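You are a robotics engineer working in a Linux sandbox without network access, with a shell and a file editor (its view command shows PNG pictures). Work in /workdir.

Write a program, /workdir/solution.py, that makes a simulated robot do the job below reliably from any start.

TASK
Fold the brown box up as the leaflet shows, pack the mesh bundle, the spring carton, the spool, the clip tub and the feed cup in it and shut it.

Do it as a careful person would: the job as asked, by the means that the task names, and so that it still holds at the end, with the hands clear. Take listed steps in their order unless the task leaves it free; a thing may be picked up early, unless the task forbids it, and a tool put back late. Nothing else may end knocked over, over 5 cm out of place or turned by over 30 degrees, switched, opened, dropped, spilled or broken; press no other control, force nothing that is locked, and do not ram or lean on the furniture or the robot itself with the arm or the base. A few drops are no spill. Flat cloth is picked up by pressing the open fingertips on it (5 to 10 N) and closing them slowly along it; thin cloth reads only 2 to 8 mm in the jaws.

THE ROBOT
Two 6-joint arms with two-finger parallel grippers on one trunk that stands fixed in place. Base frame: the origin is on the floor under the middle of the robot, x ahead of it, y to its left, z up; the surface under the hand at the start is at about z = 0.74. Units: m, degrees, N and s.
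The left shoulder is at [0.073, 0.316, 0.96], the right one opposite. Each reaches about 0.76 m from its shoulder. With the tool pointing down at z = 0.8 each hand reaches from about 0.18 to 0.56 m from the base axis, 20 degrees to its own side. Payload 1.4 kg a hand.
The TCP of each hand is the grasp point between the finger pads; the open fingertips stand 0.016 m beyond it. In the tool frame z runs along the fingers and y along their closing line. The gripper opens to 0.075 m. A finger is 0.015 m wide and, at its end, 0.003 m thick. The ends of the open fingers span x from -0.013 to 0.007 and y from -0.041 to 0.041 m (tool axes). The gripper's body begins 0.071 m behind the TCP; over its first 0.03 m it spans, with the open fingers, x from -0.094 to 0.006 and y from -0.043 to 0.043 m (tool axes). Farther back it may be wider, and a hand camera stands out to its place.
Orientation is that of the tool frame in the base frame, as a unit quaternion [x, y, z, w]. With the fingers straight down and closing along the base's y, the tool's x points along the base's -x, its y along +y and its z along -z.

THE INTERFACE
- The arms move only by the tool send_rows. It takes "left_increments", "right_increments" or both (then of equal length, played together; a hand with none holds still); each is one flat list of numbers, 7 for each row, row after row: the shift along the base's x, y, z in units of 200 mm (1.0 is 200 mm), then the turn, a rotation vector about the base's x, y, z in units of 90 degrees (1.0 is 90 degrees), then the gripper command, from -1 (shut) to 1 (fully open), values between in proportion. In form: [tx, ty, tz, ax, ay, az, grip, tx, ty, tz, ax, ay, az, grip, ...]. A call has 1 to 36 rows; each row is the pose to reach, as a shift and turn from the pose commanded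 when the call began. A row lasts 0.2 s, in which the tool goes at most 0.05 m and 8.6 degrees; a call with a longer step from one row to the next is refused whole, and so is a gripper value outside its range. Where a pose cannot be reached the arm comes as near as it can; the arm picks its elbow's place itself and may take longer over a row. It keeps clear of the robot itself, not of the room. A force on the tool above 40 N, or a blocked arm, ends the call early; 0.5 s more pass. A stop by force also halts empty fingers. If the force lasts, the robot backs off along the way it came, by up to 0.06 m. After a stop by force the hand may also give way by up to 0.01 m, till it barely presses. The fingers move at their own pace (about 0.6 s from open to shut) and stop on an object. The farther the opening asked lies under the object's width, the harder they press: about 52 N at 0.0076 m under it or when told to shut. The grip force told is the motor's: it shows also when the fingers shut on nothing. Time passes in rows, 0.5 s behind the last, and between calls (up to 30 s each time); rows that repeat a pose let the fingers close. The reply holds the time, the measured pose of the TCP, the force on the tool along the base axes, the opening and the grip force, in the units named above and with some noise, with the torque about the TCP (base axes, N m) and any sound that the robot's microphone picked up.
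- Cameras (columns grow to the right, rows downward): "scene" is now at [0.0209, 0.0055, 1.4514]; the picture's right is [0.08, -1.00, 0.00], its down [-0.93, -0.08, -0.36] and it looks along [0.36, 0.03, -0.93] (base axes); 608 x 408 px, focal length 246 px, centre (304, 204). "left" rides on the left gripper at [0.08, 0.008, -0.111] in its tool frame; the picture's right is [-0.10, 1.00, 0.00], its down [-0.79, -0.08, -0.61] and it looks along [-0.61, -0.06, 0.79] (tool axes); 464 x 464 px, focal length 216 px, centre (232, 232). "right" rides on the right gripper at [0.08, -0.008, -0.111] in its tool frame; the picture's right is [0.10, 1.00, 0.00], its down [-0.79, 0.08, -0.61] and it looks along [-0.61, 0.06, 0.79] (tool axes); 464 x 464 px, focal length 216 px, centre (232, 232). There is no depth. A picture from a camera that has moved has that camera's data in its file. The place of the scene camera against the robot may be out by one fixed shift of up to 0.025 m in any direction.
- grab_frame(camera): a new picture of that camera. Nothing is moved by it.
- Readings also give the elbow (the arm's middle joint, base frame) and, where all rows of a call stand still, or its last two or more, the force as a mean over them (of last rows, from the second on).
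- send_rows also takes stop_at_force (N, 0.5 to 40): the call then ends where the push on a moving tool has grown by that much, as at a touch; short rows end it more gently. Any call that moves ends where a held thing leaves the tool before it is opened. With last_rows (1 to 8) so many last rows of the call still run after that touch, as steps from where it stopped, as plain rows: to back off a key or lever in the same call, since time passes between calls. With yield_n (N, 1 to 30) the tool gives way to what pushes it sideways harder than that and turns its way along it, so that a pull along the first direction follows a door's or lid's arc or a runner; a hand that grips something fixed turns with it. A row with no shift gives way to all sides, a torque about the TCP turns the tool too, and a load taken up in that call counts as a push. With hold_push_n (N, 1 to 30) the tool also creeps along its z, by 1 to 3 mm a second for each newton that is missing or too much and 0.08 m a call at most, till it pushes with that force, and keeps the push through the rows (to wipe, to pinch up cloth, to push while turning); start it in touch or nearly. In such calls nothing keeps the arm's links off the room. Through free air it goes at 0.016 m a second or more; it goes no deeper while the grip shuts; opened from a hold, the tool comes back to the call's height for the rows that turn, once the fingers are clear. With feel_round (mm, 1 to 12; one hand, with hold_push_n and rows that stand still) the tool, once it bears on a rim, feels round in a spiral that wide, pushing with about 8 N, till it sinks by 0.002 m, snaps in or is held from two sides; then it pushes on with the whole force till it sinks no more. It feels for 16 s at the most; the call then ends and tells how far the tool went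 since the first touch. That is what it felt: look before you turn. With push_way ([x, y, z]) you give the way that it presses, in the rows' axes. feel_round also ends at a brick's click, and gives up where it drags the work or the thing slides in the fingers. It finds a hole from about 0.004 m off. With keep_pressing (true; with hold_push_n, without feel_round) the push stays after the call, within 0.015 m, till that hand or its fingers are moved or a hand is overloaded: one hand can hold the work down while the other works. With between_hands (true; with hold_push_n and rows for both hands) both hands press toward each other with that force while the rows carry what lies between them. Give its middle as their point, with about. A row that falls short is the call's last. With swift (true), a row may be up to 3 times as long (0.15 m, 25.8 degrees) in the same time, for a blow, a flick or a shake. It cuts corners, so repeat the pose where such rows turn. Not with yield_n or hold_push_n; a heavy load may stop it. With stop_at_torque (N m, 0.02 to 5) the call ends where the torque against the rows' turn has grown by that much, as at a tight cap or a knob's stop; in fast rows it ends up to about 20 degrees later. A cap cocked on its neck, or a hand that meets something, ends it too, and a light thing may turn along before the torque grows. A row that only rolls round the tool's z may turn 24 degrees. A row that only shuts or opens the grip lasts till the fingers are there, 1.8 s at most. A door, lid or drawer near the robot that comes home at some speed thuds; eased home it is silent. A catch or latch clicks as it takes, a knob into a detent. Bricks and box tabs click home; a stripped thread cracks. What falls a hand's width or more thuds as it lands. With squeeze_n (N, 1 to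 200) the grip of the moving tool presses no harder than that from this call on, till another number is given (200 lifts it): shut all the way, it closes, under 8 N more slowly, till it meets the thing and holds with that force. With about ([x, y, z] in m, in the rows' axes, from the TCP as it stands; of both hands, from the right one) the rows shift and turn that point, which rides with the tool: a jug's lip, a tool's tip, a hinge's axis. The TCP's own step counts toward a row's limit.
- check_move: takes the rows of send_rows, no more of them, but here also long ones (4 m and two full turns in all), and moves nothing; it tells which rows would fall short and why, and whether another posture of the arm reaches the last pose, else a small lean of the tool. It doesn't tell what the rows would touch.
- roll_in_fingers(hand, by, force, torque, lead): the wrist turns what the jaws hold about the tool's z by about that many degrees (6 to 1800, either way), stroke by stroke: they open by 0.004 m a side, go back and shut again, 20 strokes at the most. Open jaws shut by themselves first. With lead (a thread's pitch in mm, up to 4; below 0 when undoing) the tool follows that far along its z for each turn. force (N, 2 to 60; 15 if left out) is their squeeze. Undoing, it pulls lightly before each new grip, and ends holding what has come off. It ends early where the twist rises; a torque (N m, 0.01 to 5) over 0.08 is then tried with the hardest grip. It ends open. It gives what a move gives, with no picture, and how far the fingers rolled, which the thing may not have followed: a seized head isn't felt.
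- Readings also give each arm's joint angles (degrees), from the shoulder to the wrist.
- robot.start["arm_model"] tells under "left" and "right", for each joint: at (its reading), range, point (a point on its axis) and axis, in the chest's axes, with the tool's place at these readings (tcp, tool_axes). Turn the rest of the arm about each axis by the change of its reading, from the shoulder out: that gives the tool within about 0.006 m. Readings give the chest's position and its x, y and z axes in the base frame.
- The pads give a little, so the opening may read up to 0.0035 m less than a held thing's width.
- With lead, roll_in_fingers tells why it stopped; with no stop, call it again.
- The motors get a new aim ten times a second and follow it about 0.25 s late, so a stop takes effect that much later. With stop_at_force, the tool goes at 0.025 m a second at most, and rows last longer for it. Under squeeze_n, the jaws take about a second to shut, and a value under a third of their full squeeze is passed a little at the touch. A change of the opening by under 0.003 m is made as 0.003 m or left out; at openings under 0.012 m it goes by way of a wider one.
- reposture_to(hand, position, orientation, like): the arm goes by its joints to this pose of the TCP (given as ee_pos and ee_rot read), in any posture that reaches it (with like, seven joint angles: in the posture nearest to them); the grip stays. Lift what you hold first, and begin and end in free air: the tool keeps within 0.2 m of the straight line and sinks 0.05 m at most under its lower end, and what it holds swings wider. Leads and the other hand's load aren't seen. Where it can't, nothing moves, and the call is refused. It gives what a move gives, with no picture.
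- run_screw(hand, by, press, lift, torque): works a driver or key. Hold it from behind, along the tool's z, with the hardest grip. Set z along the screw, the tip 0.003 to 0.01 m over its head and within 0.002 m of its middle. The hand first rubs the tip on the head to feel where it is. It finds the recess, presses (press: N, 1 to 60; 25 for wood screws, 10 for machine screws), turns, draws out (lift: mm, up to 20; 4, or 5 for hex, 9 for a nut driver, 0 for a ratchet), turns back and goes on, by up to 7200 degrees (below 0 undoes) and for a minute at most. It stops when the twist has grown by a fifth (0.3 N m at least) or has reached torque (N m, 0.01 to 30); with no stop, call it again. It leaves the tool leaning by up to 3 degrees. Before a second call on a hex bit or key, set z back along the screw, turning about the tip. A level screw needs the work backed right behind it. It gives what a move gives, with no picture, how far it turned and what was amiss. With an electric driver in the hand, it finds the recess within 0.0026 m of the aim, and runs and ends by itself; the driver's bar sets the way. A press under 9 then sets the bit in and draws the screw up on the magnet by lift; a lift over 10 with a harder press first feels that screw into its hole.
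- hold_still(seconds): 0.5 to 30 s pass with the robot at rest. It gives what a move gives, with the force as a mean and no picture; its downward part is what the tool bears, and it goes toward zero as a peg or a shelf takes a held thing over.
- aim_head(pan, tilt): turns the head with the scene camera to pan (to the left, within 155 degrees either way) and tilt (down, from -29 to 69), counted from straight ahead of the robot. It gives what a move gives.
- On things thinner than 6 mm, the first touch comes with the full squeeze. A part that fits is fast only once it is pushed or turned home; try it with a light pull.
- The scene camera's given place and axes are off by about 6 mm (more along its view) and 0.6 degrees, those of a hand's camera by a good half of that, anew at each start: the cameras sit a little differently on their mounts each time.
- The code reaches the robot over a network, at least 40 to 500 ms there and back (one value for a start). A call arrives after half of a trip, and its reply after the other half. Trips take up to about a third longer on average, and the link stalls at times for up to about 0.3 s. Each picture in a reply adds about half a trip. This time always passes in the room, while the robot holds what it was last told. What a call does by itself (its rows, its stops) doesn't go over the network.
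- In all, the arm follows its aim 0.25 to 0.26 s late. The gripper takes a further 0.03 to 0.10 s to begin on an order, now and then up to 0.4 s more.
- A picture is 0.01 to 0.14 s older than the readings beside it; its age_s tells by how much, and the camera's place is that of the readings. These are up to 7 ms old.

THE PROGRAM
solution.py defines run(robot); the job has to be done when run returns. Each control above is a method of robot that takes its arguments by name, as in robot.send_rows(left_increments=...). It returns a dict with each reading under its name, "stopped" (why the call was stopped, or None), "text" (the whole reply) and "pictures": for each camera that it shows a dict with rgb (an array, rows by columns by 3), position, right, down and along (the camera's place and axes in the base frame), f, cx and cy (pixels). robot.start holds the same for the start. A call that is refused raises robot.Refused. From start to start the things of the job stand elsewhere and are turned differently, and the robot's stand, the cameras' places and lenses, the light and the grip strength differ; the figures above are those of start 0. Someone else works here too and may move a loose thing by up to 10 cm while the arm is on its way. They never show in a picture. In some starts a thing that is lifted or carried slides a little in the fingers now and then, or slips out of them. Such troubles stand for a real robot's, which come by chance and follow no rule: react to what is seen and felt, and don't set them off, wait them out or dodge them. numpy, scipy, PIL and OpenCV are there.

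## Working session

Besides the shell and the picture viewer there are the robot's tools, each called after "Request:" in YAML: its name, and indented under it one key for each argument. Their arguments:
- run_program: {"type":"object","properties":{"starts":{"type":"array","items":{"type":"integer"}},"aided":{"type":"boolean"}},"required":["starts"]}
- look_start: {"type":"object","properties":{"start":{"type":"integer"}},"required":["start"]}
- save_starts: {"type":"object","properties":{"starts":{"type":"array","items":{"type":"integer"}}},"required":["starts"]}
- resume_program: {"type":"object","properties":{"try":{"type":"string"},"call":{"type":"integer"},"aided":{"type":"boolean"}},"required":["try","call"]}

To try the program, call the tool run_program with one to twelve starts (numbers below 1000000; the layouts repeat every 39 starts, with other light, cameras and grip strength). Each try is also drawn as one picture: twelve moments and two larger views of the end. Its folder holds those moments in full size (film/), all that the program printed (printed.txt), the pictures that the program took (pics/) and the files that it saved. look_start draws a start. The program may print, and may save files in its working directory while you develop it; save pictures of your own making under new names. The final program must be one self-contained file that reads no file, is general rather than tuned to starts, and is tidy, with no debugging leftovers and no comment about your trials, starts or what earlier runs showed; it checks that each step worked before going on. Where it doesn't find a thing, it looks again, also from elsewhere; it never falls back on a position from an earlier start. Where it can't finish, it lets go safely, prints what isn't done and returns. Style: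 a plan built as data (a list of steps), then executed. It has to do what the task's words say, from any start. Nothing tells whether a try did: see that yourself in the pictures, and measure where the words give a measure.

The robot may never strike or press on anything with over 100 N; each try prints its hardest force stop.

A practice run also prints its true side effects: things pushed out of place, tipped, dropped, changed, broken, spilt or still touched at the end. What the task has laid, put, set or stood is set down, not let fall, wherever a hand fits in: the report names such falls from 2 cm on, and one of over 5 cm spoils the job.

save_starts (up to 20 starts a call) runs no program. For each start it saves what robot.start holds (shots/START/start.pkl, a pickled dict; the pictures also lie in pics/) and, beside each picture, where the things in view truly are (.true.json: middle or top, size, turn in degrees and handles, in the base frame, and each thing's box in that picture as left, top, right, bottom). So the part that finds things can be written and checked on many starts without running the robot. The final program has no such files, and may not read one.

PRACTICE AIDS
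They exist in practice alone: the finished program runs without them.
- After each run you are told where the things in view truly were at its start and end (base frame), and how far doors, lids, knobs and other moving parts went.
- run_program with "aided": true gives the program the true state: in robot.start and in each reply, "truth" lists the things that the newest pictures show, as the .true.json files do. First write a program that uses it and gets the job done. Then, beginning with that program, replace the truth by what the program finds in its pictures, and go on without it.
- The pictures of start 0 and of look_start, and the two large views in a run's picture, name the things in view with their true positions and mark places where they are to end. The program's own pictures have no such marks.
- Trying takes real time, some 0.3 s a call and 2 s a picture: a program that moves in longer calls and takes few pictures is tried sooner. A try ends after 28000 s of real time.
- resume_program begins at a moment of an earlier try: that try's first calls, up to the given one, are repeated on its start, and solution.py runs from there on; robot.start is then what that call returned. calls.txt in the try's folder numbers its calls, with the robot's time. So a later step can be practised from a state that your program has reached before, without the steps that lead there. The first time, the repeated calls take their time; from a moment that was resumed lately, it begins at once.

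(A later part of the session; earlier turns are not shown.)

```bash
cd /workdir && cat src/00_head.py src/05_box.py src/10_rig.py
```

```text
"""Fold the mailer box, pack five things in it and shut it."""
import re

import cv2
import numpy as np
from scipy.spatial.transform import Rotation

TABLE = 0.74
MM = 0.001
X, Y, Z = np.eye(3)
HANDS = ('left', 'right')
SIDE = {'left': 1, 'right': -1}
OTHER = {'left': 'right', 'right': 'left'}


class Failed(Exception):
    """An attempt at a step went wrong."""


# ---------------------------------------------------------------- geometry

def unit(v):
    v = np.asarray(v, float)
    return v / np.linalg.norm(v)


def turn(vec):
    return cv2.Rodrigues(np.asarray(vec, float))[0]


def rot(axis, degrees):
    return turn(unit(axis) * np.radians(degrees))


def rotvec(R):
    return Rotation.from_matrix(R).as_rotvec()


def pose(p=(0, 0, 0), R=np.eye(3)):
    T = np.eye(4)
    T[:3, :3], T[:3, 3] = R, p
    return T


def inv(T):
    return pose(-T[:3, :3].T @ T[:3, 3], T[:3, :3].T)


def apply(T, points):
    return np.asarray(points, float) @ T[:3, :3].T + T[:3, 3]


def axes(z, x):
    """The rotation with this z axis and its x axis as near to x as can be."""
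    z = unit(z)
    x = unit(np.asarray(x, float) - z * (z @ x))
    return np.column_stack([x, np.cross(z, x), z])


def about(point, axis, degrees):
    R = rot(axis, degrees)
    return pose(np.asarray(point) - R @ point, R)


def nudged(T, twist):
    """T shifted by twist[:3] and turned about its own origin by twist[3:]."""
    return pose(T[:3, 3] + twist[:3], turn(twist[3:]) @ T[:3, :3])


def shifted(T, shift):
    return pose(T[:3, 3] + shift, T[:3, :3])


def twist_to(A, B):
    return np.r_[B[:3, 3] - A[:3, 3], rotvec(B[:3, :3] @ A[:3, :3].T)]


def cross(a, b):
    return np.stack([a[..., 1] * b[..., 2] - a[..., 2] * b[..., 1],
                     a[..., 2] * b[..., 0] - a[..., 0] * b[..., 2],
                     a[..., 0] * b[..., 1] - a[..., 1] * b[..., 0]], -1)


def polar(degrees):
    return np.array([np.cos(np.radians(degrees)), np.sin(np.radians(degrees))])


def bearing(v):
    return np.degrees(np.arctan2(v[1], v[0]))


def slopes(function, at):
    here = function(at)
    return np.array([(function(at + 1e-5 * e) - here) / 1e-5 for e in np.eye(len(at))]).T


DOWN = axes(-Z, -X)


# ---------------------------------------------------------------- the arms

JOINTS = [0, 1, 3, 4, 5, 6]
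FRICTION = np.array([0.24, 0.65, 0.55, 0.38, 0.42, 0.35])   # degrees that a joint trails its aim
PLAY = np.array([0.18, 0.05, 0.04, 0.05, 0.07, 0.04])       # degrees of backlash, each way
STIFFNESS = np.array([80, 80, 80, 10, 10, 10])              # N m a radian
TIP = np.array([0.002, 0, 0.0155])                          # the end of the shut fingers, tool frame
SAG = np.array([0.0, 0.07, 0.05, 0.55, 0.35, 0.0])          # degrees for each N m of weight
HAND_BALLS = MM * np.array([                                # the hand as balls: x, y, z, radius
    (0, 30, 0, 16), (0, -30, 0, 16), (-14, 36, -28, 24), (-14, -36, -28, 24), (-35, 38, -58, 30), (-35, -38, -58, 30),
    (-72, 25, -78, 34), (-72, -25, -78, 34), (-18, 25, -84, 34), (-18, -25, -84, 34), (-44, 0, -125, 40),
    (-44, 0, -166, 42), (25, 0, -135, 22), (82, 0, -118, 34)])


class Arm:
    """Kinematics of one arm; angles in degrees."""

    def __init__(self, start, hand):
        model = start['arm_model'][hand]
        chest = pose(start['chest position'], np.array(start['chest axes']).T)
        self.side, self.zero = SIDE[hand], np.array(model['at'])[JOINTS]
        self.low, self.high = np.array(model['range'])[JOINTS].T
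        self.points = apply(chest, np.array(model['point'])[JOINTS])
        self.axes = np.array([chest[:3, :3] @ unit(model['axis'][j]) for j in JOINTS])
        tool = Rotation.from_matrix(np.array(model['tool_axes']).T).as_matrix()
        self.tool = chest @ pose(model['tcp'], tool)

    def chain(self, q):
        """The tool's pose, and a point on and the direction of each joint's axis."""
        R, t = np.eye(3), np.zeros(3)
        points, dirs = np.empty((6, 3)), np.empty((6, 3))
        for j, angle in enumerate(np.radians(q - self.zero)):
            points[j], dirs[j] = R @ self.points[j] + t, R @ self.axes[j]
            Q = turn(dirs[j] * angle)
            R, t = Q @ R, Q @ (t - points[j]) + points[j]
        return pose(t, R) @ self.tool, points, dirs

    def fk(self, q):
        return self.chain(q)[0]

    def jacobian(self, q, point=(0, 0, 0)):
        T, points, dirs = self.chain(q)
        return np.vstack([cross(dirs, apply(T, point) - points).T, dirs.T])

    def strain(self, q, wrench):
        """How far the aim must lie beyond q for the fingertips to put this force and torque on things."""
        return np.degrees(self.jacobian(q, TIP).T @ wrench / STIFFNESS) if np.any(wrench) else 0

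    def ik(self, goal, q, rounds=30):
        """Joint angles near q for this pose, and how far they miss it (m)."""
        weight = np.array([1, 1, 1, 0.15, 0.15, 0.15])
        for _ in range(rounds):
            T, points, dirs = self.chain(q)
            miss = weight * np.r_[goal[:3, 3] - T[:3, 3], cv2.Rodrigues(goal[:3, :3] @ T[:3, :3].T)[0].ravel()]
            if miss @ miss < 1e-9:
                break
            J = weight[:, None] * np.vstack([cross(dirs, T[:3, 3] - points).T, dirs.T])
            step = np.degrees(np.linalg.solve(J.T @ J + 2e-5 * np.eye(6), J.T @ miss))
            q = np.clip(q + step * min(1, 25 / (abs(step).max() + 1e-9)), self.low, self.high)
        return q, np.linalg.norm(miss)

    def posture(self, T):
        """Joint angles for a pose or an array of poses, and the degrees left to the nearest joint limit
        or to a straight elbow (below 0: out of reach)."""
        x, z = T[..., :3, 0], T[..., :3, 2]
        wrist = T[..., :3, 3] - 0.044 * x - 0.1662 * z - self.points[0]
        swing = np.arctan2(wrist[..., 1], wrist[..., 0])
        ahead = np.stack([np.cos(swing), np.sin(swing), 0 * swing], -1)
        pitch = np.arctan2(-z[..., 2], (z * ahead).sum(-1))
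        yaw = np.arcsin(np.clip(cross(ahead, z)[..., 2], -1, 1))
        under = -np.sin(pitch)[..., None] * ahead - np.cos(pitch)[..., None] * Z
        roll = np.arctan2((cross(under, x) * z).sum(-1), (under * x).sum(-1))
        out = np.hypot(wrist[..., 0], wrist[..., 1]) - 0.02 - 0.0741 * np.cos(pitch)
        up = wrist[..., 2] - 0.0409 + 0.0741 * np.sin(pitch)
        upper, fore, span = 0.264, 0.2523, np.hypot(out, up)
        bend = np.arccos(np.clip((span ** 2 - upper ** 2 - fore ** 2) / (2 * upper * fore), -1, 1))
        shoulder = np.arctan2(out, up) - np.arctan2(fore * np.sin(bend), upper + fore * np.cos(bend))
        elbow = bend + np.radians(13.8)
        q = np.degrees(np.stack([-self.side * swing, shoulder, elbow, pitch - shoulder - elbow + np.pi / 2,
                                 np.pi / 2 + self.side * yaw, -self.side * roll], -1))
        room = np.minimum(q - self.low, self.high - q).min(-1)
        return q, np.minimum(room, np.degrees(bend) - 15 - 1000 * np.maximum(0, span - upper - fore))

    def room(self, path):
        """The least room to the joint limits along a path."""
        return self.posture(np.array(path))[1].min(-1)

    def balls(self, T):
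        """The hand and the arm as balls (x, y, z, radius) for a pose or an array of poses."""
        q = np.radians(self.posture(T)[0])
        ahead = np.stack([np.cos(q[..., 0]), -self.side * np.sin(q[..., 0]), 0 * q[..., 0]], -1)
        shoulder = self.points[0] + 0.02 * ahead + 0.0409 * Z
        elbow = shoulder + 0.264 * (np.sin(q[..., 1:2]) * ahead + np.cos(q[..., 1:2]) * Z)
        pitch = q[..., 1:4].sum(-1, keepdims=True) - np.pi / 2
        hand = np.swapaxes(T[..., :3, :3] @ HAND_BALLS[:, :3].T + T[..., :3, 3:], -1, -2)
        knuckle = hand[..., 11, :] - 0.0741 * (np.cos(pitch) * ahead - np.sin(pitch) * Z)
        links = np.stack([a + t * (b - a) for a, b in ((shoulder, elbow), (elbow, knuckle)) for t in np.linspace(0.2, 1, 5)], -2)
        radii = np.r_[HAND_BALLS[:, 3], [0.05] * 4, 0.07, 0.06, [0.045] * 4]
        middles = np.concatenate([hand, links], -2)
        return np.concatenate([middles, np.broadcast_to(radii[:, None], middles.shape[:-1] + (1,))], -1)

    def sag(self, q):
        """How far the joints give under the arm's weight."""
        T, points, dirs = self.chain(q)
        places = np.array([(points[1] + points[2]) / 2, (points[2] + points[3]) / 2, (points[3] + points[4]) / 2,
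                           points[5], apply(T, [-0.028, 0, -0.1])])
        masses = np.array([1.2, 1.0, 0.45, 0.4, 0.78])
        borne = np.arange(1, 6)[None] >= np.arange(6)[:, None]
        levers = cross(places[None] - points[:, None], -9.81 * Z) * (borne * masses)[..., None]
        return SAG * (levers.sum(1) * dirs).sum(1)


# ---------------------------------------------------------------- the box

CARD = 0.003


class Panel:
    """A piece of the blank. Millimetres on the flat blank: x to its right, y toward the lid."""

    def __init__(self, parent, crease, out, corners):
        self.parent = parent
        self.crease, self.out = np.r_[np.multiply(crease, MM), CARD / 2], np.r_[out, 0.0]
        self.axis = np.cross(self.out, Z)
        self.corners = np.array(corners) * MM
        self.length = ((self.corners - self.crease[:2]) @ self.out[:2]).max()


def both_ways(half):
    return half + [(-x, y) for x, y in half[::-1]]


PANELS = {
    'base': Panel(None, (0, 0), (1, 0), both_ways([(91.5, -86.7), (91.5, 86.7)])),
    'front wall': Panel('base', (0, -86.7), (0, -1), both_ways([(92, -129.6), (92, -86.7)])),
    'wall top': Panel('front wall', (0, -129.6), (0, -1), both_ways([(89, -136.2), (89, -129.6)])),
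    'inner wall': Panel('wall top', (0, -136.2), (0, -1), both_ways([(86.2, -176.6), (89, -136.2)])),
    'back wall': Panel('base', (0, 86.7), (0, 1), both_ways([(92, 86.7), (92, 129.7)])),
    'lid': Panel('back wall', (0, 129.7), (0, 1), both_ways([(87, 129.7), (87, 286.3), (82, 292.7)])),
    'lid flap': Panel('lid', (0, 292.7), (0, 1), both_ways([(82, 292.7), (70.5, 327.4)]))}
for end, sign in (('right', 1), ('left', -1)):
    for name, parent, crease, out, corners in (
            ('side', 'base', (91.5, 0), (1, 0), [(91.5, -83.4), (134.7, -83.4), (134.7, 83.4), (91.5, 83.4)]),
            ('front ear', end + ' side', (114, -83.4), (0, -1),
             [(94.7, -138.2), (122.8, -138.2), (133, -118.1), (133, -83.4), (94.7, -83.4)]),
            ('back ear', end + ' side', (114, 83.4), (0, 1),
             [(94.7, 83.4), (133, 83.4), (133, 114.4), (122.8, 134.6), (94.7, 134.6)]),
            ('lid wing', 'lid', (87, 215), (1, 0),
             [(87, 136), (98, 139.9), (107.8, 150), (114.9, 160.9), (122, 175), (122, 272.7), (87, 286.3)])):
        PANELS[end + ' ' + name] = Panel(parent, np.multiply(crease, (sign, 1)), np.multiply(out, (sign, 1)),
                                         [(sign * x, y) for x, y in corners[::sign]])
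NAMES = list(PANELS)
HINGE = {name: 32 + k for k, name in enumerate(NAMES) if k}      # where the estimate keeps each fold's angle
FOLDS = slice(33, 32 + len(NAMES))
CARRIES = np.eye(len(NAMES), dtype=bool)                         # [a, b]: panel b turns with panel a
for k, name in enumerate(NAMES[1:], 1):
    CARRIES[:, k] |= CARRIES[:, NAMES.index(PANELS[name].parent)]


def panel_frames(folds):
    """For each panel, the motion that takes it from the flat blank to its place in the box's frame."""
    frames = [np.eye(4)]
    for name, fold in zip(NAMES[1:], folds):
        panel = PANELS[name]
        R = turn(panel.axis * fold)
        frames.append(frames[NAMES.index(panel.parent)] @ pose(panel.crease - R @ panel.crease, R))
    return np.array(frames)


def panel_corners(folds):
    return [apply(F, np.c_[panel.corners, np.full(len(panel.corners), CARD / 2)])
            for F, panel in zip(panel_frames(folds), PANELS.values())]


def flat_pose(place):
    return pose([place[0], place[1], TABLE], turn(place[2] * Z))


# ---------------------------------------------------------------- calibration and motion

OFFSET = {'left': slice(0, 6), 'right': slice(12, 18)}      # joint offsets, radians
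MOUNT = {'left': slice(6, 12), 'right': slice(18, 24), 'scene': slice(24, 30)}
BOX = slice(30, 33)                                         # x, y, yaw
SLACK = np.array([0.125, 0.38])                              # farther from its aim than this, an arm counts as blocked


def wrench(push):
    """Forces, filled up with zero torques where they have none."""
    push = np.asarray(push, float)
    return push if push.shape[-1] == 6 else np.concatenate([push, 0 * push], -1)


class Rig:
    """The robot, with a running estimate of its own errors and of the box's place."""

    def __init__(self, robot):
        self.robot = robot
        self.arm = {h: Arm(robot.start, h) for h in HANDS}
        self.state = np.zeros(33 + len(HINGE))
        arm = [0.012] * 3 + [0.035] * 3 + [0.003] * 3 + [0.006] * 3
        self.cov = np.diag(np.square(arm + arm + [0.015] * 3 + [0.012] * 3 + [1, 1, 1] + [0.001] * len(HINGE)))
        self.q, self.play, self.read = {}, {h: np.zeros(6) for h in HANDS}, {}
        self.white, self.edge, self.leaflet, self.places, self.clicks = {}, 0.16, np.array([1.0, 0, 0]), {}, 0
        self.take(robot.start)
        self.aim = dict(self.read)
        self.lead = {h: np.zeros(6) for h in HANDS}
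        self.goal = {h: self.tool(h) for h in HANDS}
        self.grip = {h: 0.075 for h in HANDS}
        self.push = {h: np.zeros(6) for h in HANDS}
        self.adrift = set(HANDS)

    def take(self, reply):
        """Note the readings of a reply."""
        self.reply = reply
        self.clicks += sum(line.count('click') for line in reply.get('text', '').split('\n') if line.startswith('heard'))
        for h in HANDS:
            self.read[h] = pose(reply[h + '_ee_pos'], Rotation.from_quat(reply[h + '_ee_rot']).as_matrix())
            q = self.arm[h].ik(self.read[h], np.array(reply[h + '_joint angles'])[JOINTS], 4)[0]
            self.play[h] = np.clip(self.play[h] - (q - self.q.get(h, q)), -PLAY, PLAY)
            self.q[h] = q
        return reply

    def error(self, h, q, state=None):
        """True joint angles minus read ones, backlash apart."""
        return np.degrees((self.state if state is None else state)[OFFSET[h]]) + self.arm[h].sag(q)

    def tool(self, h, state=None):
        """Where the tool truly is."""
        return self.arm[h].fk(self.q[h] + self.play[h] + self.error(h, self.q[h], state))

    def force(self, h):
        return np.array(self.reply[h + '_ft_force'])

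    def width(self, h):
        return self.reply[h + '_grip_width']

    def box(self, state=None):
        return flat_pose((self.state if state is None else state)[BOX])

    def angle(self, name):
        return np.degrees(self.state[HINGE[name]])

    def expect(self, angles):
        for name, angle in angles.items():
            self.state[HINGE[name]] = np.radians(angle)

    def doubt(self, part, spread):
        """Allow for a change in this part of the estimate."""
        index = np.arange(len(self.state))[part]
        self.cov[index, index] += np.square(spread)

    def camera(self, shot, state=None):
        """Where a picture was truly taken from."""
        state = self.state if state is None else state
        mount = nudged(np.eye(4), state[MOUNT[shot.name]])
        if shot.name == 'scene':
            return shot.given @ mount
        arm = self.arm[shot.name]
        true = arm.fk(shot.q + shot.play + self.error(shot.name, shot.q, state))
        return true @ inv(arm.fk(shot.q)) @ shot.given @ mount

    def look(self, name):
        return Shot(self, name, self.robot.grab_frame(camera=name)['pictures'][name])

    def send(self, aims, grips, loose=False, **options):
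        """Play lists of aims (poses as the robot reads them), 36 rows a call; a stop is a failure.
        With loose, it goes on when the robot finds that something has left the fingers."""
        aims, grips = {h: list(aims[h]) for h in aims}, {h: list(grips[h]) for h in aims}
        while any(aims.values()):
            self.fill_in(aims, grips)
            rows = {h + '_increments': [float(v) for T, grip in zip(aims[h][:36], grips[h]) for v in np.r_[
                twist_to(self.aim[h], T) / np.repeat([0.2, np.pi / 2], 3), np.clip(grip / 0.0375 - 1, -1, 1)]] for h in aims}
            reply = self.take(self.robot.send_rows(**rows, **options))
            stopped = reply['stopped'] or ('out of reach' if 'out of reach' in reply['text'] else None)
            row = re.search(r'row (\d+)', stopped or '')
            done = int(row.group(1)) - 1 if row else min(36, *map(len, aims.values())) - 1
            for h in aims:
                self.aim[h], self.grip[h] = self.read[h] if stopped else aims[h][done], grips[h][done]
            self.adrift |= set(aims) if stopped else set()
            if stopped and not (loose and 'left the tool' in stopped):
                for h in aims:
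                    self.goal[h], self.lead[h], self.push[h] = self.tool(h), np.zeros(6), np.zeros(6)
                raise Failed(stopped)
            for h in aims:
                back = [nudged(self.aim[h], k / 6 * twist_to(self.aim[h], aims[h][done])) for k in range(1, 7)] if stopped else []
                aims[h], grips[h] = back + aims[h][done + 1:], [grips[h][done]] * len(back) + grips[h][done + 1:]

    def fill_in(self, aims, grips):
        """Put rows between aims that lie farther apart than a row can go."""
        k = 0
        while k < len(next(iter(aims.values()))):
            before = {h: aims[h][k - 1] if k else self.aim[h] for h in aims}
            moves = {h: twist_to(before[h], aims[h][k]) for h in aims}
            if any(np.linalg.norm(m[:3]) > 0.047 or np.linalg.norm(m[3:]) > 0.138 for m in moves.values()):
                for h in aims:
                    aims[h].insert(k, nudged(before[h], moves[h] / 2))
                    grips[h].insert(k, grips[h][k])
            else:
                k += 1

    def anchor_aim(self, h):
        """After a stop the robot's aim is not known exactly: set it anew. The hand must be in free air."""
        if h in self.adrift:
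            try:
                self.take(self.robot.reposture_to(hand=h, position=list(self.aim[h][:3, 3]), like=self.reply[h + '_joint angles'],
                                                  orientation=list(Rotation.from_matrix(self.aim[h][:3, :3]).as_quat())))
                self.adrift.discard(h)
            except self.robot.Refused:
                pass

    def follow(self, paths, grips=None, pushes=None, step=0.03, rest=1, lead=True, **options):
        """Take each hand through its list of true poses; the lists are played together."""
        paths = {h: [self.goal[h]] + list(path) for h, path in paths.items()}
        grips = {h: np.broadcast_to((grips or {}).get(h, self.grip[h]), len(paths[h]) - 1) for h in paths}
        pushes = {h: np.vstack([self.push[h], np.broadcast_to(wrench((pushes or {}).get(h, np.zeros(3))), (len(paths[h]) - 1, 6))])
                  for h in paths}
        aims, widths = {h: [] for h in paths}, {h: [] for h in paths}
        q = {h: self.arm[h].ik(self.goal[h], self.q[h])[0] for h in paths}
        for k in range(len(next(iter(grips.values())))):
            moves = {h: twist_to(path[k], path[k + 1]) for h, path in paths.items()}
            count = max(max(np.linalg.norm(m[:3]) / step, np.linalg.norm(m[3:]) / min(0.115, 8 * step),
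                            np.linalg.norm((pushes[h][k + 1] - pushes[h][k]) * [1, 1, 1, 5, 5, 5]) / 3) for h, m in moves.items())
            for share in np.linspace(0, 1, max(1, int(np.ceil(count))) + 1)[1:]:
                for h in paths:
                    new = self.arm[h].ik(nudged(paths[h][k], share * moves[h]), q[h])[0]
                    if lead:
                        self.lead[h] = np.clip(self.lead[h] + 3 * (new - q[h]) * FRICTION, -FRICTION - PLAY, FRICTION + PLAY)
                    q[h] = new
                    strain = self.arm[h].strain(new, pushes[h][k] + share * (pushes[h][k + 1] - pushes[h][k]))
                    if np.any(strain):
                        lag = twist_to(self.arm[h].fk(new), self.arm[h].fk(new + strain)).reshape(2, 3)
                        strain /= max(1, *np.linalg.norm(lag, axis=1) / SLACK)
                    aims[h].append(self.arm[h].fk(new - self.error(h, new) + self.lead[h] + strain))
                    widths[h].append(grips[h][k])
        for h in paths:
            aims[h] += aims[h][-1:] * rest
            widths[h] += widths[h][-1:] * rest
            self.goal[h], self.push[h] = paths[h][-1], pushes[h][-1]
        self.send(aims, widths, **options)

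    def go(self, h, *path, grip=None, push=(0, 0, 0), **options):
        self.follow({h: path}, None if grip is None else {h: grip}, {h: push}, **options)

    def gap(self, h, path, other=None):
        """The least distance between this arm on a path and the other arm."""
        mine = self.arm[h].balls(np.array(path)).reshape(-1, 1, 4)
        its = self.arm[OTHER[h]].balls(self.goal[OTHER[h]] if other is None else other)
        return (np.linalg.norm(mine[..., :3] - its[:, :3], axis=-1) - mine[..., 3] - its[:, 3]).min()

    def clearance(self, h, path):
        """The least distance of the hand on a path from the robot's plate and from the leaflet."""
        x, y, z, radius = np.moveaxis(self.arm[h].balls(np.array(path))[..., :len(HAND_BALLS), :], -1, 0)
        foot, right, left = self.leaflet
        plate = np.hypot(np.maximum(0, x - 0.15), np.maximum(0, abs(z - 0.87) - 0.02))
        leaflet = np.linalg.norm(np.maximum(0, [foot + 0.25 * (z - TABLE) - x, np.maximum(right - y, y - left), z - TABLE - 0.33]), axis=0)
        return (np.minimum(plate, leaflet) - radius).min()

    def ease(self, h, path):
        """How much room a path leaves to joint limits and obstacles: 10 is ample, below 0 too little."""
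        return min(10, self.arm[h].room(path), 500 * self.gap(h, path), 3 + 500 * self.clearance(h, path))

    def travel(self, h, T, height=0.1, grip=None, step=0.04):
        """Go up to this height over the table, across, round the other arm if need be, and down to T."""
        def raised(T):
            return shifted(T, max(0, TABLE + height - T[2, 3]) * Z)

        def sweep(A, B):
            first, last = arm.posture(A)[0], arm.posture(B)[0]
            return [raised(arm.fk(q)) for q in np.linspace(first, last, 2 + int(abs(last - first).max() / 5.5))[1:-1]] + [B]

        arm, start, end, ways = self.arm[h], raised(self.goal[h]), raised(T), []
        if h in self.adrift:
            self.go(h, start, rest=0)
            self.anchor_aim(h)
        for aside in (0, 0.06, 0.12, 0.2):
            stops = [start] + [shifted(A, aside * unit([-0.4, SIDE[h], 0])) for A in (start, end) if aside] + [end]
            way = [start] + [P for A, B in zip(stops, stops[1:]) for P in sweep(A, B)]
            ways.append((min(0.02, self.gap(h, way), 0.015 + self.clearance(h, way)), -aside, way))
        self.go(h, *max(ways, key=lambda w: w[:2])[2], T, grip=grip, step=step, loose=True)

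    def force_along(self, h, path, grips, points, most=14, gain=0.9):
        """Take a point of the tool along a path, pushing harder wherever it falls behind."""
        force = self.push[h][:3]
        for T, grip, point in zip(path, np.broadcast_to(grips, len(path)), np.broadcast_to(points, (len(path), 3))):
            push = np.r_[force, np.cross(T[:3, :3] @ (point - TIP), force)]
            self.go(h, T, grip=grip, push=push, step=0.012, rest=0, loose=True)
            J = self.arm[h].jacobian(self.q[h], point)[:3]
            miss = apply(T, point) - apply(self.tool(h), point)
            force = force + gain * np.linalg.solve(J / STIFFNESS @ J.T, miss)
            force *= min(1, most / np.linalg.norm(force))

    def settle(self, h, within=0.001, rounds=3):
        """Work off what friction has left of the way to the goal."""
        arm = self.arm[h]
        for _ in range(rounds):
            miss = twist_to(self.tool(h), self.goal[h])
            if np.linalg.norm(miss[:3]) < within:
                break
            J = np.radians(arm.jacobian(self.q[h])) * np.array([1, 1, 1, 0.05, 0.05, 0.05])[:, None]
            need = np.linalg.solve(J.T @ J + 1e-7 * np.eye(6), J.T @ (miss * [1, 1, 1, 0.05, 0.05, 0.05]))
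            aim = arm.ik(self.aim[h], self.q[h])[0]
            ahead = aim - self.q[h]
            slack = np.where(ahead * need < 0, -ahead + np.sign(need) * 0.6 * FRICTION, 0) * (abs(need) > 0.12)
            aim = aim + np.clip(need, -1.2, 1.2) + slack
            true = arm.ik(self.goal[h], self.q[h])[0]
            self.lead[h] = aim - true + self.error(h, true)
            self.send({h: [arm.fk(aim)] * 2}, {h: [self.grip[h]] * 2})
```

```bash
cd /workdir && cat src/20_see.py src/25_things.py
```

```text
# ---------------------------------------------------------------- pictures

class Shot:
    """A picture, in colours relative to the table's, and the readings that go with it."""

    def __init__(self, rig, name, picture):
        self.name, self.f, self.centre = name, picture['f'], np.array([picture['cx'], picture['cy']]) - 0.5
        self.given = pose(picture['position'], axes(picture['along'], picture['right']))
        if name in HANDS:
            self.q, self.play = rig.q[name], rig.play[name]
        self.balls = np.vstack([rig.arm[h].balls(rig.tool(h)) for h in HANDS if h != name])
        self.colour = cv2.GaussianBlur(picture['rgb'].astype('f4'), (0, 0), 0.7) + 4
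        if name not in rig.white:
            rig.white[name] = self.table_colour()
        self.colour /= rig.white[name]
        self.warmth = (self.colour[..., 0] - self.colour[..., 2]) / (self.colour[..., 0] + self.colour[..., 2])
        self.light = self.colour.mean(2)

    def table_colour(self):
        spots = np.stack(np.meshgrid(np.arange(0.33, 0.55, 0.005), np.arange(-0.55, 0.55, 0.005), TABLE), -1).reshape(-1, 3)
        colours = self.sample(self.colour, self.project(self.given, spots[~self.hides(self.given, spots)]), 0)
        level = colours.mean(1)
        grey = (level > 65) & (level < 190) & (np.ptp(colours, axis=1) < 0.27 * level)
        if grey.sum() < 50:
            raise Failed('the table is not in view')
        return np.median(colours[grey], 0).astype('f4')

    def project(self, camera, points):
        local = apply(inv(camera), points)
        return self.centre + self.f * local[..., :2] / np.maximum(local[..., 2:], 1e-3)

    def rays(self, camera, pixels):
        return np.concatenate([(pixels - self.centre) / self.f, np.ones(pixels.shape[:-1] + (1,))], -1) @ camera[:3, :3].T

    def hides(self, camera, points):
        """Which points lie behind an arm."""
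        sights, middles = points - camera[:3, 3], self.balls[:, :3] - camera[:3, 3]
        lengths = np.linalg.norm(sights, axis=-1, keepdims=True)
        along = np.clip(sights / lengths @ middles.T, 0, lengths)
        return ((middles ** 2).sum(1) - 2 * along * (sights / lengths @ middles.T) + along ** 2 < self.balls[:, 3] ** 2).any(-1)

    def sample(self, image, pixels, outside=np.nan):
        flat = pixels.reshape(-1, pixels.shape[-2] if pixels.ndim > 2 else 1, 2).astype('f4')
        values = cv2.remap(image, flat, None, cv2.INTER_LINEAR, borderValue=(outside,) * 3)
        return values.reshape(pixels.shape[:-1] + image.shape[2:])

    def plan_view(self, camera, centre, reach, cell, height=0.0):
        """The picture as seen from straight above on a level plane: its points and their colours."""
        steps = np.arange(-round(reach / cell), round(reach / cell) + 1) * cell
        points = np.stack(np.meshgrid(centre[0] + steps, centre[1] + steps, TABLE + height, indexing='ij'), -1)[:, :, 0]
        return points, self.sample(self.colour, self.project(camera, points))


def warmth_of(colour):
    return (colour[..., 0] - colour[..., 2]) / (colour[..., 0] + colour[..., 2])


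# ---------------------------------------------------------------- seeing the box

def panel_rims():
    """Points along the rim of every panel (panel, x, y, outward x, outward y), and the rims as half planes."""
    samples, planes = [], np.zeros((len(NAMES), 7, 3))
    for k, panel in enumerate(PANELS.values()):
        for j, (a, b) in enumerate(zip(panel.corners, np.roll(panel.corners, -1, 0))):
            d, length = unit(b - a), np.linalg.norm(b - a)
            planes[k, j] = d[1], -d[0], a @ [-d[1], d[0]]
            samples += [(k, *(a + t * d), d[1], -d[0]) for t in np.arange(0.003, length - 0.0029, 0.004) if length > 0.012]
    samples = np.array(samples)
    from_tab = np.where(samples[:, 2] < -0.176, abs(abs(samples[:, 1]) - 0.05), 1)
    samples[from_tab < 0.014, 2] -= 0.0029
    return samples[abs(from_tab - 0.016) > 0.003], planes


RIMS, RIM_PLANES = panel_rims()


def first_hit(frames, origin, rays):
    """The nearest panel on each ray, and its distance in lengths of the ray."""
    start = np.einsum('pji,pj->pi', frames[:, :3, :3], origin - frames[:, :3, 3])
    ways = rays @ frames[:, :3, :3]
    far = (CARD / 2 - start[:, 2:]) / (ways[..., 2] + 1e-12)
    spots = start[:, None, :2] + far[..., None] * ways[..., :2]
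    inside = (spots @ RIM_PLANES[:, :, :2].transpose(0, 2, 1) + RIM_PLANES[:, None, :, 2]).max(-1) <= 0.0005
    far = np.where(inside & (far > 0), far, np.inf)
    return far.argmin(0), far.min(0)


class Tracker:
    """Fits the camera's pose in the box's frame, and the folds, to the edges in a picture."""

    def __init__(self, rig, shot):
        self.shot, self.box, self.edge = shot, rig.box(), rig.edge
        self.camera, self.folds = inv(self.box) @ rig.camera(shot), rig.state[FOLDS].copy()
        self.first = self.camera, self.folds.copy()
        self.slopes = slopes(lambda s: self.change(inv(rig.box(s)) @ rig.camera(shot, s), s[FOLDS]), rig.state)
        self.floor = np.diag(np.square([0.0005] * 3 + [0.002] * 3 + [0.008] * len(self.folds)))
        self.prior = np.linalg.inv(self.slopes @ rig.cov @ self.slopes.T + np.diag(np.diag(self.floor) * (np.arange(20) < 6)))

    def change(self, camera, folds):
        return np.r_[twist_to(self.first[0], camera), folds - self.first[1]]

    def contours(self, rims, folds):
        """Those of the rim points that should show as an edge: the point on the blank, its pixel,
        the way across the edge, and whether the table lies behind it."""
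        shot, camera, frames, panel = self.shot, self.camera, panel_frames(folds), rims[:, 0].astype(int)
        R = frames[panel, :3, :3]
        low, out = (R[..., :2] @ rims[:, 1:3, None])[..., 0] + frames[panel, :3, 3], (R[..., :2] @ rims[:, 3:5, None])[..., 0]
        pixels = shot.project(camera, low)
        along = shot.project(camera, low + MM * cross(out, R[..., 2])) - pixels
        across = np.c_[along[:, 1], -along[:, 0]] / (np.linalg.norm(along, axis=1, keepdims=True) + 1e-9)
        across *= np.sign(((shot.project(camera, low + MM * out) - pixels) * across).sum(1, keepdims=True))
        upper = ((shot.project(camera, low + CARD * R[..., 2]) - pixels) * across).sum(1) > 0
        points = low + CARD * R[..., 2] * upper[:, None]
        pixels, depth = shot.project(camera, points), apply(inv(camera), points)[:, 2]
        beyond = shot.rays(camera, pixels + 2.5 * across)
        behind, far = first_hit(frames, camera[:3, 3], beyond)
        ground = apply(self.box, camera[:3, 3] + beyond * (camera[2, 3] / np.maximum(-beyond[:, 2:], 1e-3)))[:, 0] - self.edge
        bare = np.isinf(far)
        slanted = abs((frames[behind, :3, 2] * R[..., 2]).sum(1)) < 0.8
        shows = (np.where(bare, (ground > 0.006) & (ground < 0.375), slanted & (far > depth + 0.001)) & (depth > 0.03)
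                 & (first_hit(frames, camera[:3, 3], shot.rays(camera, pixels - 0.5 * across))[1] > depth - 0.006)
                 & (abs(pixels - shot.centre) < shot.centre - 4).all(1) & (np.linalg.norm(along, axis=1) > 0.25 * MM * shot.f / depth)
                 & ~shot.hides(self.box @ camera, apply(self.box, points)))
        return panel[shows], np.c_[rims[:, 1:3], CARD * upper][shows], pixels[shows], across[shows], bare[shows]

    def search(self, pixels, across, bare, radius):
        """The best edge within so many pixels of each: its offset, its strength, and whether the robot is not in the way."""
        steps = np.arange(-radius - 3, radius + 3.1, 0.5)
        line = pixels[:, None] + steps[None, :, None] * across[:, None]
        warmth, light = self.shot.sample(self.shot.warmth, line), self.shot.sample(self.shot.light, line, 0.01)
        within, without = warmth[:, :-12] > 0.13, warmth[:, 12:] > 0.11
        outline = np.where(within & ~without & (light[:, 12:] > 0.45), (warmth[:, 4:-8] - warmth[:, 8:-4]) / 0.06, 0)
        shading = np.where(within & without, abs(np.log(light[:, 4:-8] / light[:, 8:-4])) / 0.12, 0)
        edge = np.nan_to_num(np.where(bare[:, None], outline, shading))
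        k = np.clip((edge * (1 - 0.3 * abs(steps[6:-6]) / radius)).argmax(1), 1, edge.shape[1] - 2)
        a, peak, b = (edge[np.arange(len(k)), k + d] for d in (-1, 0, 1))
        middle = len(steps) // 2
        dark = (light[:, middle - 6:middle + 7:12] < 0.55) & ~(warmth[:, middle - 6:middle + 7:12] > 0.13)
        return steps[6:-6][k] + 0.5 * np.clip(0.5 * (a - b) / (a - 2 * peak + b - 1e-9), -1, 1), peak, ~dark.any(1)

    def scan(self, name, low, high, rims):
        """Try the angles of one fold; take the one whose edges show best."""
        k, scores, angles = NAMES.index(name), [], np.radians(np.arange(low, high + 1, 2.5))
        for angle in angles:
            self.folds[k - 1] = angle
            _, _, pixels, across, bare = self.contours(rims[CARRIES[k, rims[:, 0].astype(int)]], self.folds)
            offset, peak, free = self.search(pixels, across, bare, 2.5) if len(pixels) else np.zeros((3, 0))
            scores.append((np.where(bare, 1, 0.5) * ((peak > 1) / (1 + (offset / 2) ** 2) - 0.4 * free)).sum())
        self.folds[k - 1] = angles[np.argmax(scores)] if max(scores) > 2 else self.first[1][k - 1]
        return max(scores)

    def refine(self, rims, radii):
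        """Tells how many edge points fit, and their share of those that should."""
        shot, creases = self.shot, np.array([[p.crease, p.axis] for p in PANELS.values()])[1:]
        for radius in radii:
            panel, spots, pixels, across, bare = self.contours(rims, self.folds)
            if len(panel) < 10:
                return 0, 0.0
            offset, peak, free = self.search(pixels, across, bare, radius)
            target = (pixels * across).sum(1) + offset
            for _ in range(3):
                frames = panel_frames(self.folds)
                points = (frames[panel, :3, :3] @ spots[..., None])[..., 0] + frames[panel, :3, 3]
                local = apply(inv(self.camera), points)
                miss = (shot.project(self.camera, points) * across).sum(1) - target
                pull = shot.f / local[:, 2:] * np.c_[across, -(across * local[:, :2]).sum(1) / local[:, 2]] @ self.camera[:3, :3].T
                pivots, ways = np.moveaxis(creases @ frames[1:, :3, :3].transpose(0, 2, 1), 1, 0)
                swings = (cross(ways, points[:, None] - pivots - frames[1:, :3, 3]) * pull[:, None]).sum(-1) * CARRIES[1:, panel].T
                J = np.c_[-pull, -cross(points - self.camera[:3, 3], pull), swings]
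                spread = max(0.7, radius / 5) * np.where(bare, 1, 2.5)
                weight = (peak > 1) / (1 + (miss / spread) ** 2) / (1.5 * spread) ** 2
                self.info = J.T @ (J * weight[:, None])
                step = -np.linalg.solve(self.info + self.prior, J.T @ (weight * miss) + self.prior @ self.change(self.camera, self.folds))
                self.camera, self.folds = nudged(self.camera, step[:6]), self.folds + step[6:]
        fits = (peak > 1) & (abs(miss) < 1.5) & bare
        self.last = panel, pixels, bare, fits, free, (peak > 1) & (abs(miss) < 3)
        return fits.sum(), fits.sum() / max(1, (bare & (free | fits)).sum())

    def teach(self, rig):
        """Take the fit into the running estimate."""
        one, gain = np.eye(len(self.prior)), rig.cov @ self.slopes.T
        info = np.linalg.solve(one + self.info @ self.floor, self.info)
        rig.state = rig.state + gain @ self.prior @ self.change(self.camera, self.folds)
        rig.cov = rig.cov - gain @ info @ np.linalg.solve(one + self.slopes @ gain @ info, gain.T)
        rig.cov = (rig.cov + rig.cov.T) / 2


def match_box(rig, shot, reach, yaws):
    """The box's place, near the believed one, at which it best covers the card-coloured ground."""
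    cell, size, camera, best = 0.004, 95, rig.camera(shot), (0, rig.state[BOX].copy())
    points, colour = shot.plan_view(camera, rig.state[BOX], reach + size * cell, cell)
    warmth, seen = warmth_of(colour), (colour.mean(2) > 0.5) & (points[..., 0] > rig.edge)
    ground = np.where((warmth > 0.13) & (warmth < 0.5), 1, np.where((warmth < 0.13) & seen, -1, 0)).astype('f4')
    for yaw in rig.state[BOX][2] + np.radians(yaws):
        inside, box = np.zeros((2 * size + 1,) * 2, 'u1'), flat_pose([*rig.state[BOX][:2], yaw])
        for corners in panel_corners(rig.state[FOLDS]):
            sights = apply(box, corners) - camera[:3, 3]
            shadow = camera[:3, 3] + sights * (camera[2, 3] - TABLE) / np.maximum(-sights[:, 2:], 0.01) - box[:3, 3]
            cv2.fillPoly(inside, [np.round((shadow[:, 1::-1] / cell + size) * 16).astype('i4')], 1, shift=4)
        score = cv2.matchTemplate(ground, (2.0 * inside - cv2.dilate(inside, np.ones((17, 17)))).astype('f4'), cv2.TM_CCORR)
        if score.max() > best[0]:
            row, column = np.unravel_index(score.argmax(), score.shape)
            best = score.max(), np.r_[points[row + size, column + size, :2], yaw]
    return best[1]


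def fit_box(rig, shot, loose=(), start=None):
    """Learn from a picture where the box is and how it is folded; loose lists (panel, least angle, greatest angle)
    for the folds that may be anywhere in that range. Tells whether the picture fitted."""
    tracker, known = Tracker(rig, shot), np.ones(len(NAMES), bool)
    if start is not None:
        tracker.camera = inv(flat_pose(start)) @ rig.camera(shot)
    for name, _, _ in loose:
        known &= ~CARRIES[NAMES.index(name)]
    tracker.refine(RIMS[known[RIMS[:, 0].astype(int)]], (5, 3) if shot.name == 'scene' else (14, 9, 6, 4))
    for k, (name, low, high) in enumerate(loose):
        later = CARRIES[[NAMES.index(n) for n, _, _ in loose[k + 1:] if CARRIES[NAMES.index(name), NAMES.index(n)]]].any(0)
        tracker.scan(name, low, high, RIMS[~later[RIMS[:, 0].astype(int)]])
    count, share = tracker.refine(RIMS, (3, 2, 2) if shot.name == 'scene' else (5, 3, 3))
    rig.tracker, rig.quality = tracker, (count, round(share, 2))
    if count < 40 or share < 0.6:
        return False
    tracker.teach(rig)
    return True


# ---------------------------------------------------------------- seeing the things and the table

class Thing:
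    """One of the things to pack. Sizes in millimetres; tint tells its colour from (red, green, blue),
    that colour reaches so deep down from its top, and label is the share of its top that is white."""

    def __init__(self, name, size, squeeze, tint=None, deep=0, label=None):
        self.name, self.squeeze, self.tint, self.deep, self.label = name, squeeze, tint, deep * MM, label
        self.length, self.width, self.height = np.multiply(size, MM)
        self.round = self.length == self.width
        self.radius = self.length / 2 if self.round else np.hypot(self.length, self.width) / 2

    def outline(self, place, share=1):
        """Its rim on the table when it stands at (x, y, yaw)."""
        rim = polar(np.arange(0, 360, 15)).T if self.round else np.array([(1, 1), (-1, 1), (-1, -1), (1, -1)])
        return apply(flat_pose(place), np.c_[rim * [self.length / 2, self.width / 2] * share, np.zeros(len(rim))])


THINGS = {thing.name: thing for thing in (
    Thing('mesh bundle', (79, 54, 21), 14, lambda r, g, b: (r < 0.84 * g) & (b < 0.96 * g) & (b > r) & (g < 0.85), 14, (0.28, 1)),
    Thing('spring carton', (70, 36, 26), 14, lambda r, g, b: (b < 0.45 * g) & (r > g) & (r < 2 * g), 26),
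    Thing('spool', (50, 50, 24), 16, lambda r, g, b: (r < 0.78 * b) & (g < 0.88 * b), 24, 0.72),
    Thing('clip tub', (49, 49, 29), 14, lambda r, g, b: g < 0.46 * r, 6),
    Thing('feed cup', (42, 42, 30), 12))}


def pattern(points, margin):
    """A template in cells of a millimetre: the shape round these points, less a margin outside it."""
    inside = np.zeros((131, 131), 'u1')
    cv2.fillConvexPoly(inside, cv2.convexHull(np.round((points[:, 1::-1] / MM + 65) * 16).astype('i4')), 1, shift=4)
    return cv2.GaussianBlur((2.0 * inside - cv2.dilate(inside, np.ones((2 * margin + 1,) * 2))).astype('f4'), (0, 0), 2) / float(inside.sum())


def find_rim(thing, colour, cell):
    """How well a thin pale ring of the thing's size shows round each cell."""
    blue = cv2.GaussianBlur(np.log(np.nan_to_num(colour[..., 2], nan=1)), (0, 0), 0.0012 / cell)
    pale = (abs(warmth_of(colour)) < 0.17) & (colour[..., 2] > 0.7)

    def at(image, radius, way):
        return np.roll(image, -np.round(radius * way / cell).astype(int), (0, 1))
    radius = thing.radius - 0.0015
    return np.mean([np.clip(at(blue, radius, way) - np.maximum(at(blue, radius - 0.006, way), at(blue, radius + 0.006, way)), -0.05, 0.15)
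                    * at(pale, radius, way) for way in polar(np.arange(0, 360, 15)).T], 0) / 0.053


def find_thing(rig, shot, thing, centre, reach, floor=0.0):
    """Where (x, y, yaw) a thing stands within reach of a point, and how well it shows there (about 1 when plainly)."""
    camera, cell = rig.camera(shot), 0.002 if reach > 0.15 else 0.001
    points, colour = shot.plan_view(camera, centre, reach + 0.07, cell, floor + thing.height)
    allowed = (abs(points[..., :2] - centre[:2]).max(-1) <= reach) & (points[..., 0] > rig.edge)
    if thing.tint is None:
        score = cv2.GaussianBlur(find_rim(thing, colour, cell), (0, 0), 1) * allowed
        return np.r_[points.reshape(-1, 3)[score.argmax(), :2], 0], score.max()
    tinted = thing.tint(*np.moveaxis(colour, -1, 0)).astype('f4')
    near = points.reshape(-1, 3)[(cv2.blur(tinted, (round(thing.length / cell),) * 2) * allowed).argmax()]
    if reach > 0.15:
        return find_thing(rig, shot, thing, near, 0.03, floor)
    white = np.nan_to_num(np.clip((colour.min(2) - 1) / 0.4, 0, 1))
    row, column = np.round((near - points[0, 0])[:2] / cell).astype(int)
    part, best = (slice(max(0, row - 85), row + 86), slice(max(0, column - 85), column + 86)), (0, np.r_[near[:2], 0])
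    for yaw in np.radians([0] if thing.round else np.arange(0, 180, 3)):
        top = thing.outline([*near[:2], yaw]) + (floor + thing.height) * Z
        foot = top + (camera[:3, 3] - top + thing.deep * Z) * thing.deep / (camera[2, 3] - top[0, 2] + thing.deep)
        score = cv2.matchTemplate(tinted[part], pattern(np.vstack([top, foot]) - near, 12), cv2.TM_CCORR)
        if thing.label:
            label = cv2.matchTemplate(white[part], pattern(thing.outline([0, 0, yaw], thing.label), 5), cv2.TM_CCORR)
            score = np.clip(score, 0, 0.3) * (1 + 2 * label) + 0.2 * score
        if score.max() > best[0]:
            best = score.max(), np.r_[points[part][65:, 65:][np.unravel_index(score.argmax(), score.shape)][:2], yaw]
    return best[1], best[0] / 0.7


def bare_table(rig, shot):
    """A plan view of the table: its points, their colours, and which of them show the bare top."""
    points, colour = shot.plan_view(rig.camera(shot), (0.45, 0), 0.7, 0.004)
    return points, colour, (np.ptp(colour, axis=2) < 0.13 * colour.mean(2)) & (abs(colour.mean(2) - 1) < 0.38)


def find_table(rig, shot):
    """Find the table's front edge and the foot of the leaflet."""
    points, colour, bare = bare_table(rig, shot)
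    x, y = points[:, 0, 0], points[0, :, 1]
    top = (bare | (warmth_of(colour) > 0.13) & (colour.mean(2) > 0.9))[:, abs(y) < 0.45].mean(1)
    rig.edge = x[np.argmax((np.convolve(top > 0.6 * top.max(), np.ones(10))[9:] == 10) & (x > 0.16))]
    white = (colour.min(2) > 1.3) & ~shot.hides(rig.camera(shot), points) & (x > rig.state[BOX][0] + 0.1)[:, None] & (abs(y) < 0.42)
    white = cv2.morphologyEx(white.astype('u1'), cv2.MORPH_OPEN, np.ones((1, 12)))
    foot = np.argmax(white.sum(1) > 35)
    if not foot:
        raise Failed('the leaflet is not in view')
    across = y[white[foot:foot + 6].any(0)]
    rig.leaflet = np.array([x[foot] - 0.006, min(across[0], across[-1] - 0.42), max(across[-1], across[0] + 0.42)])
```

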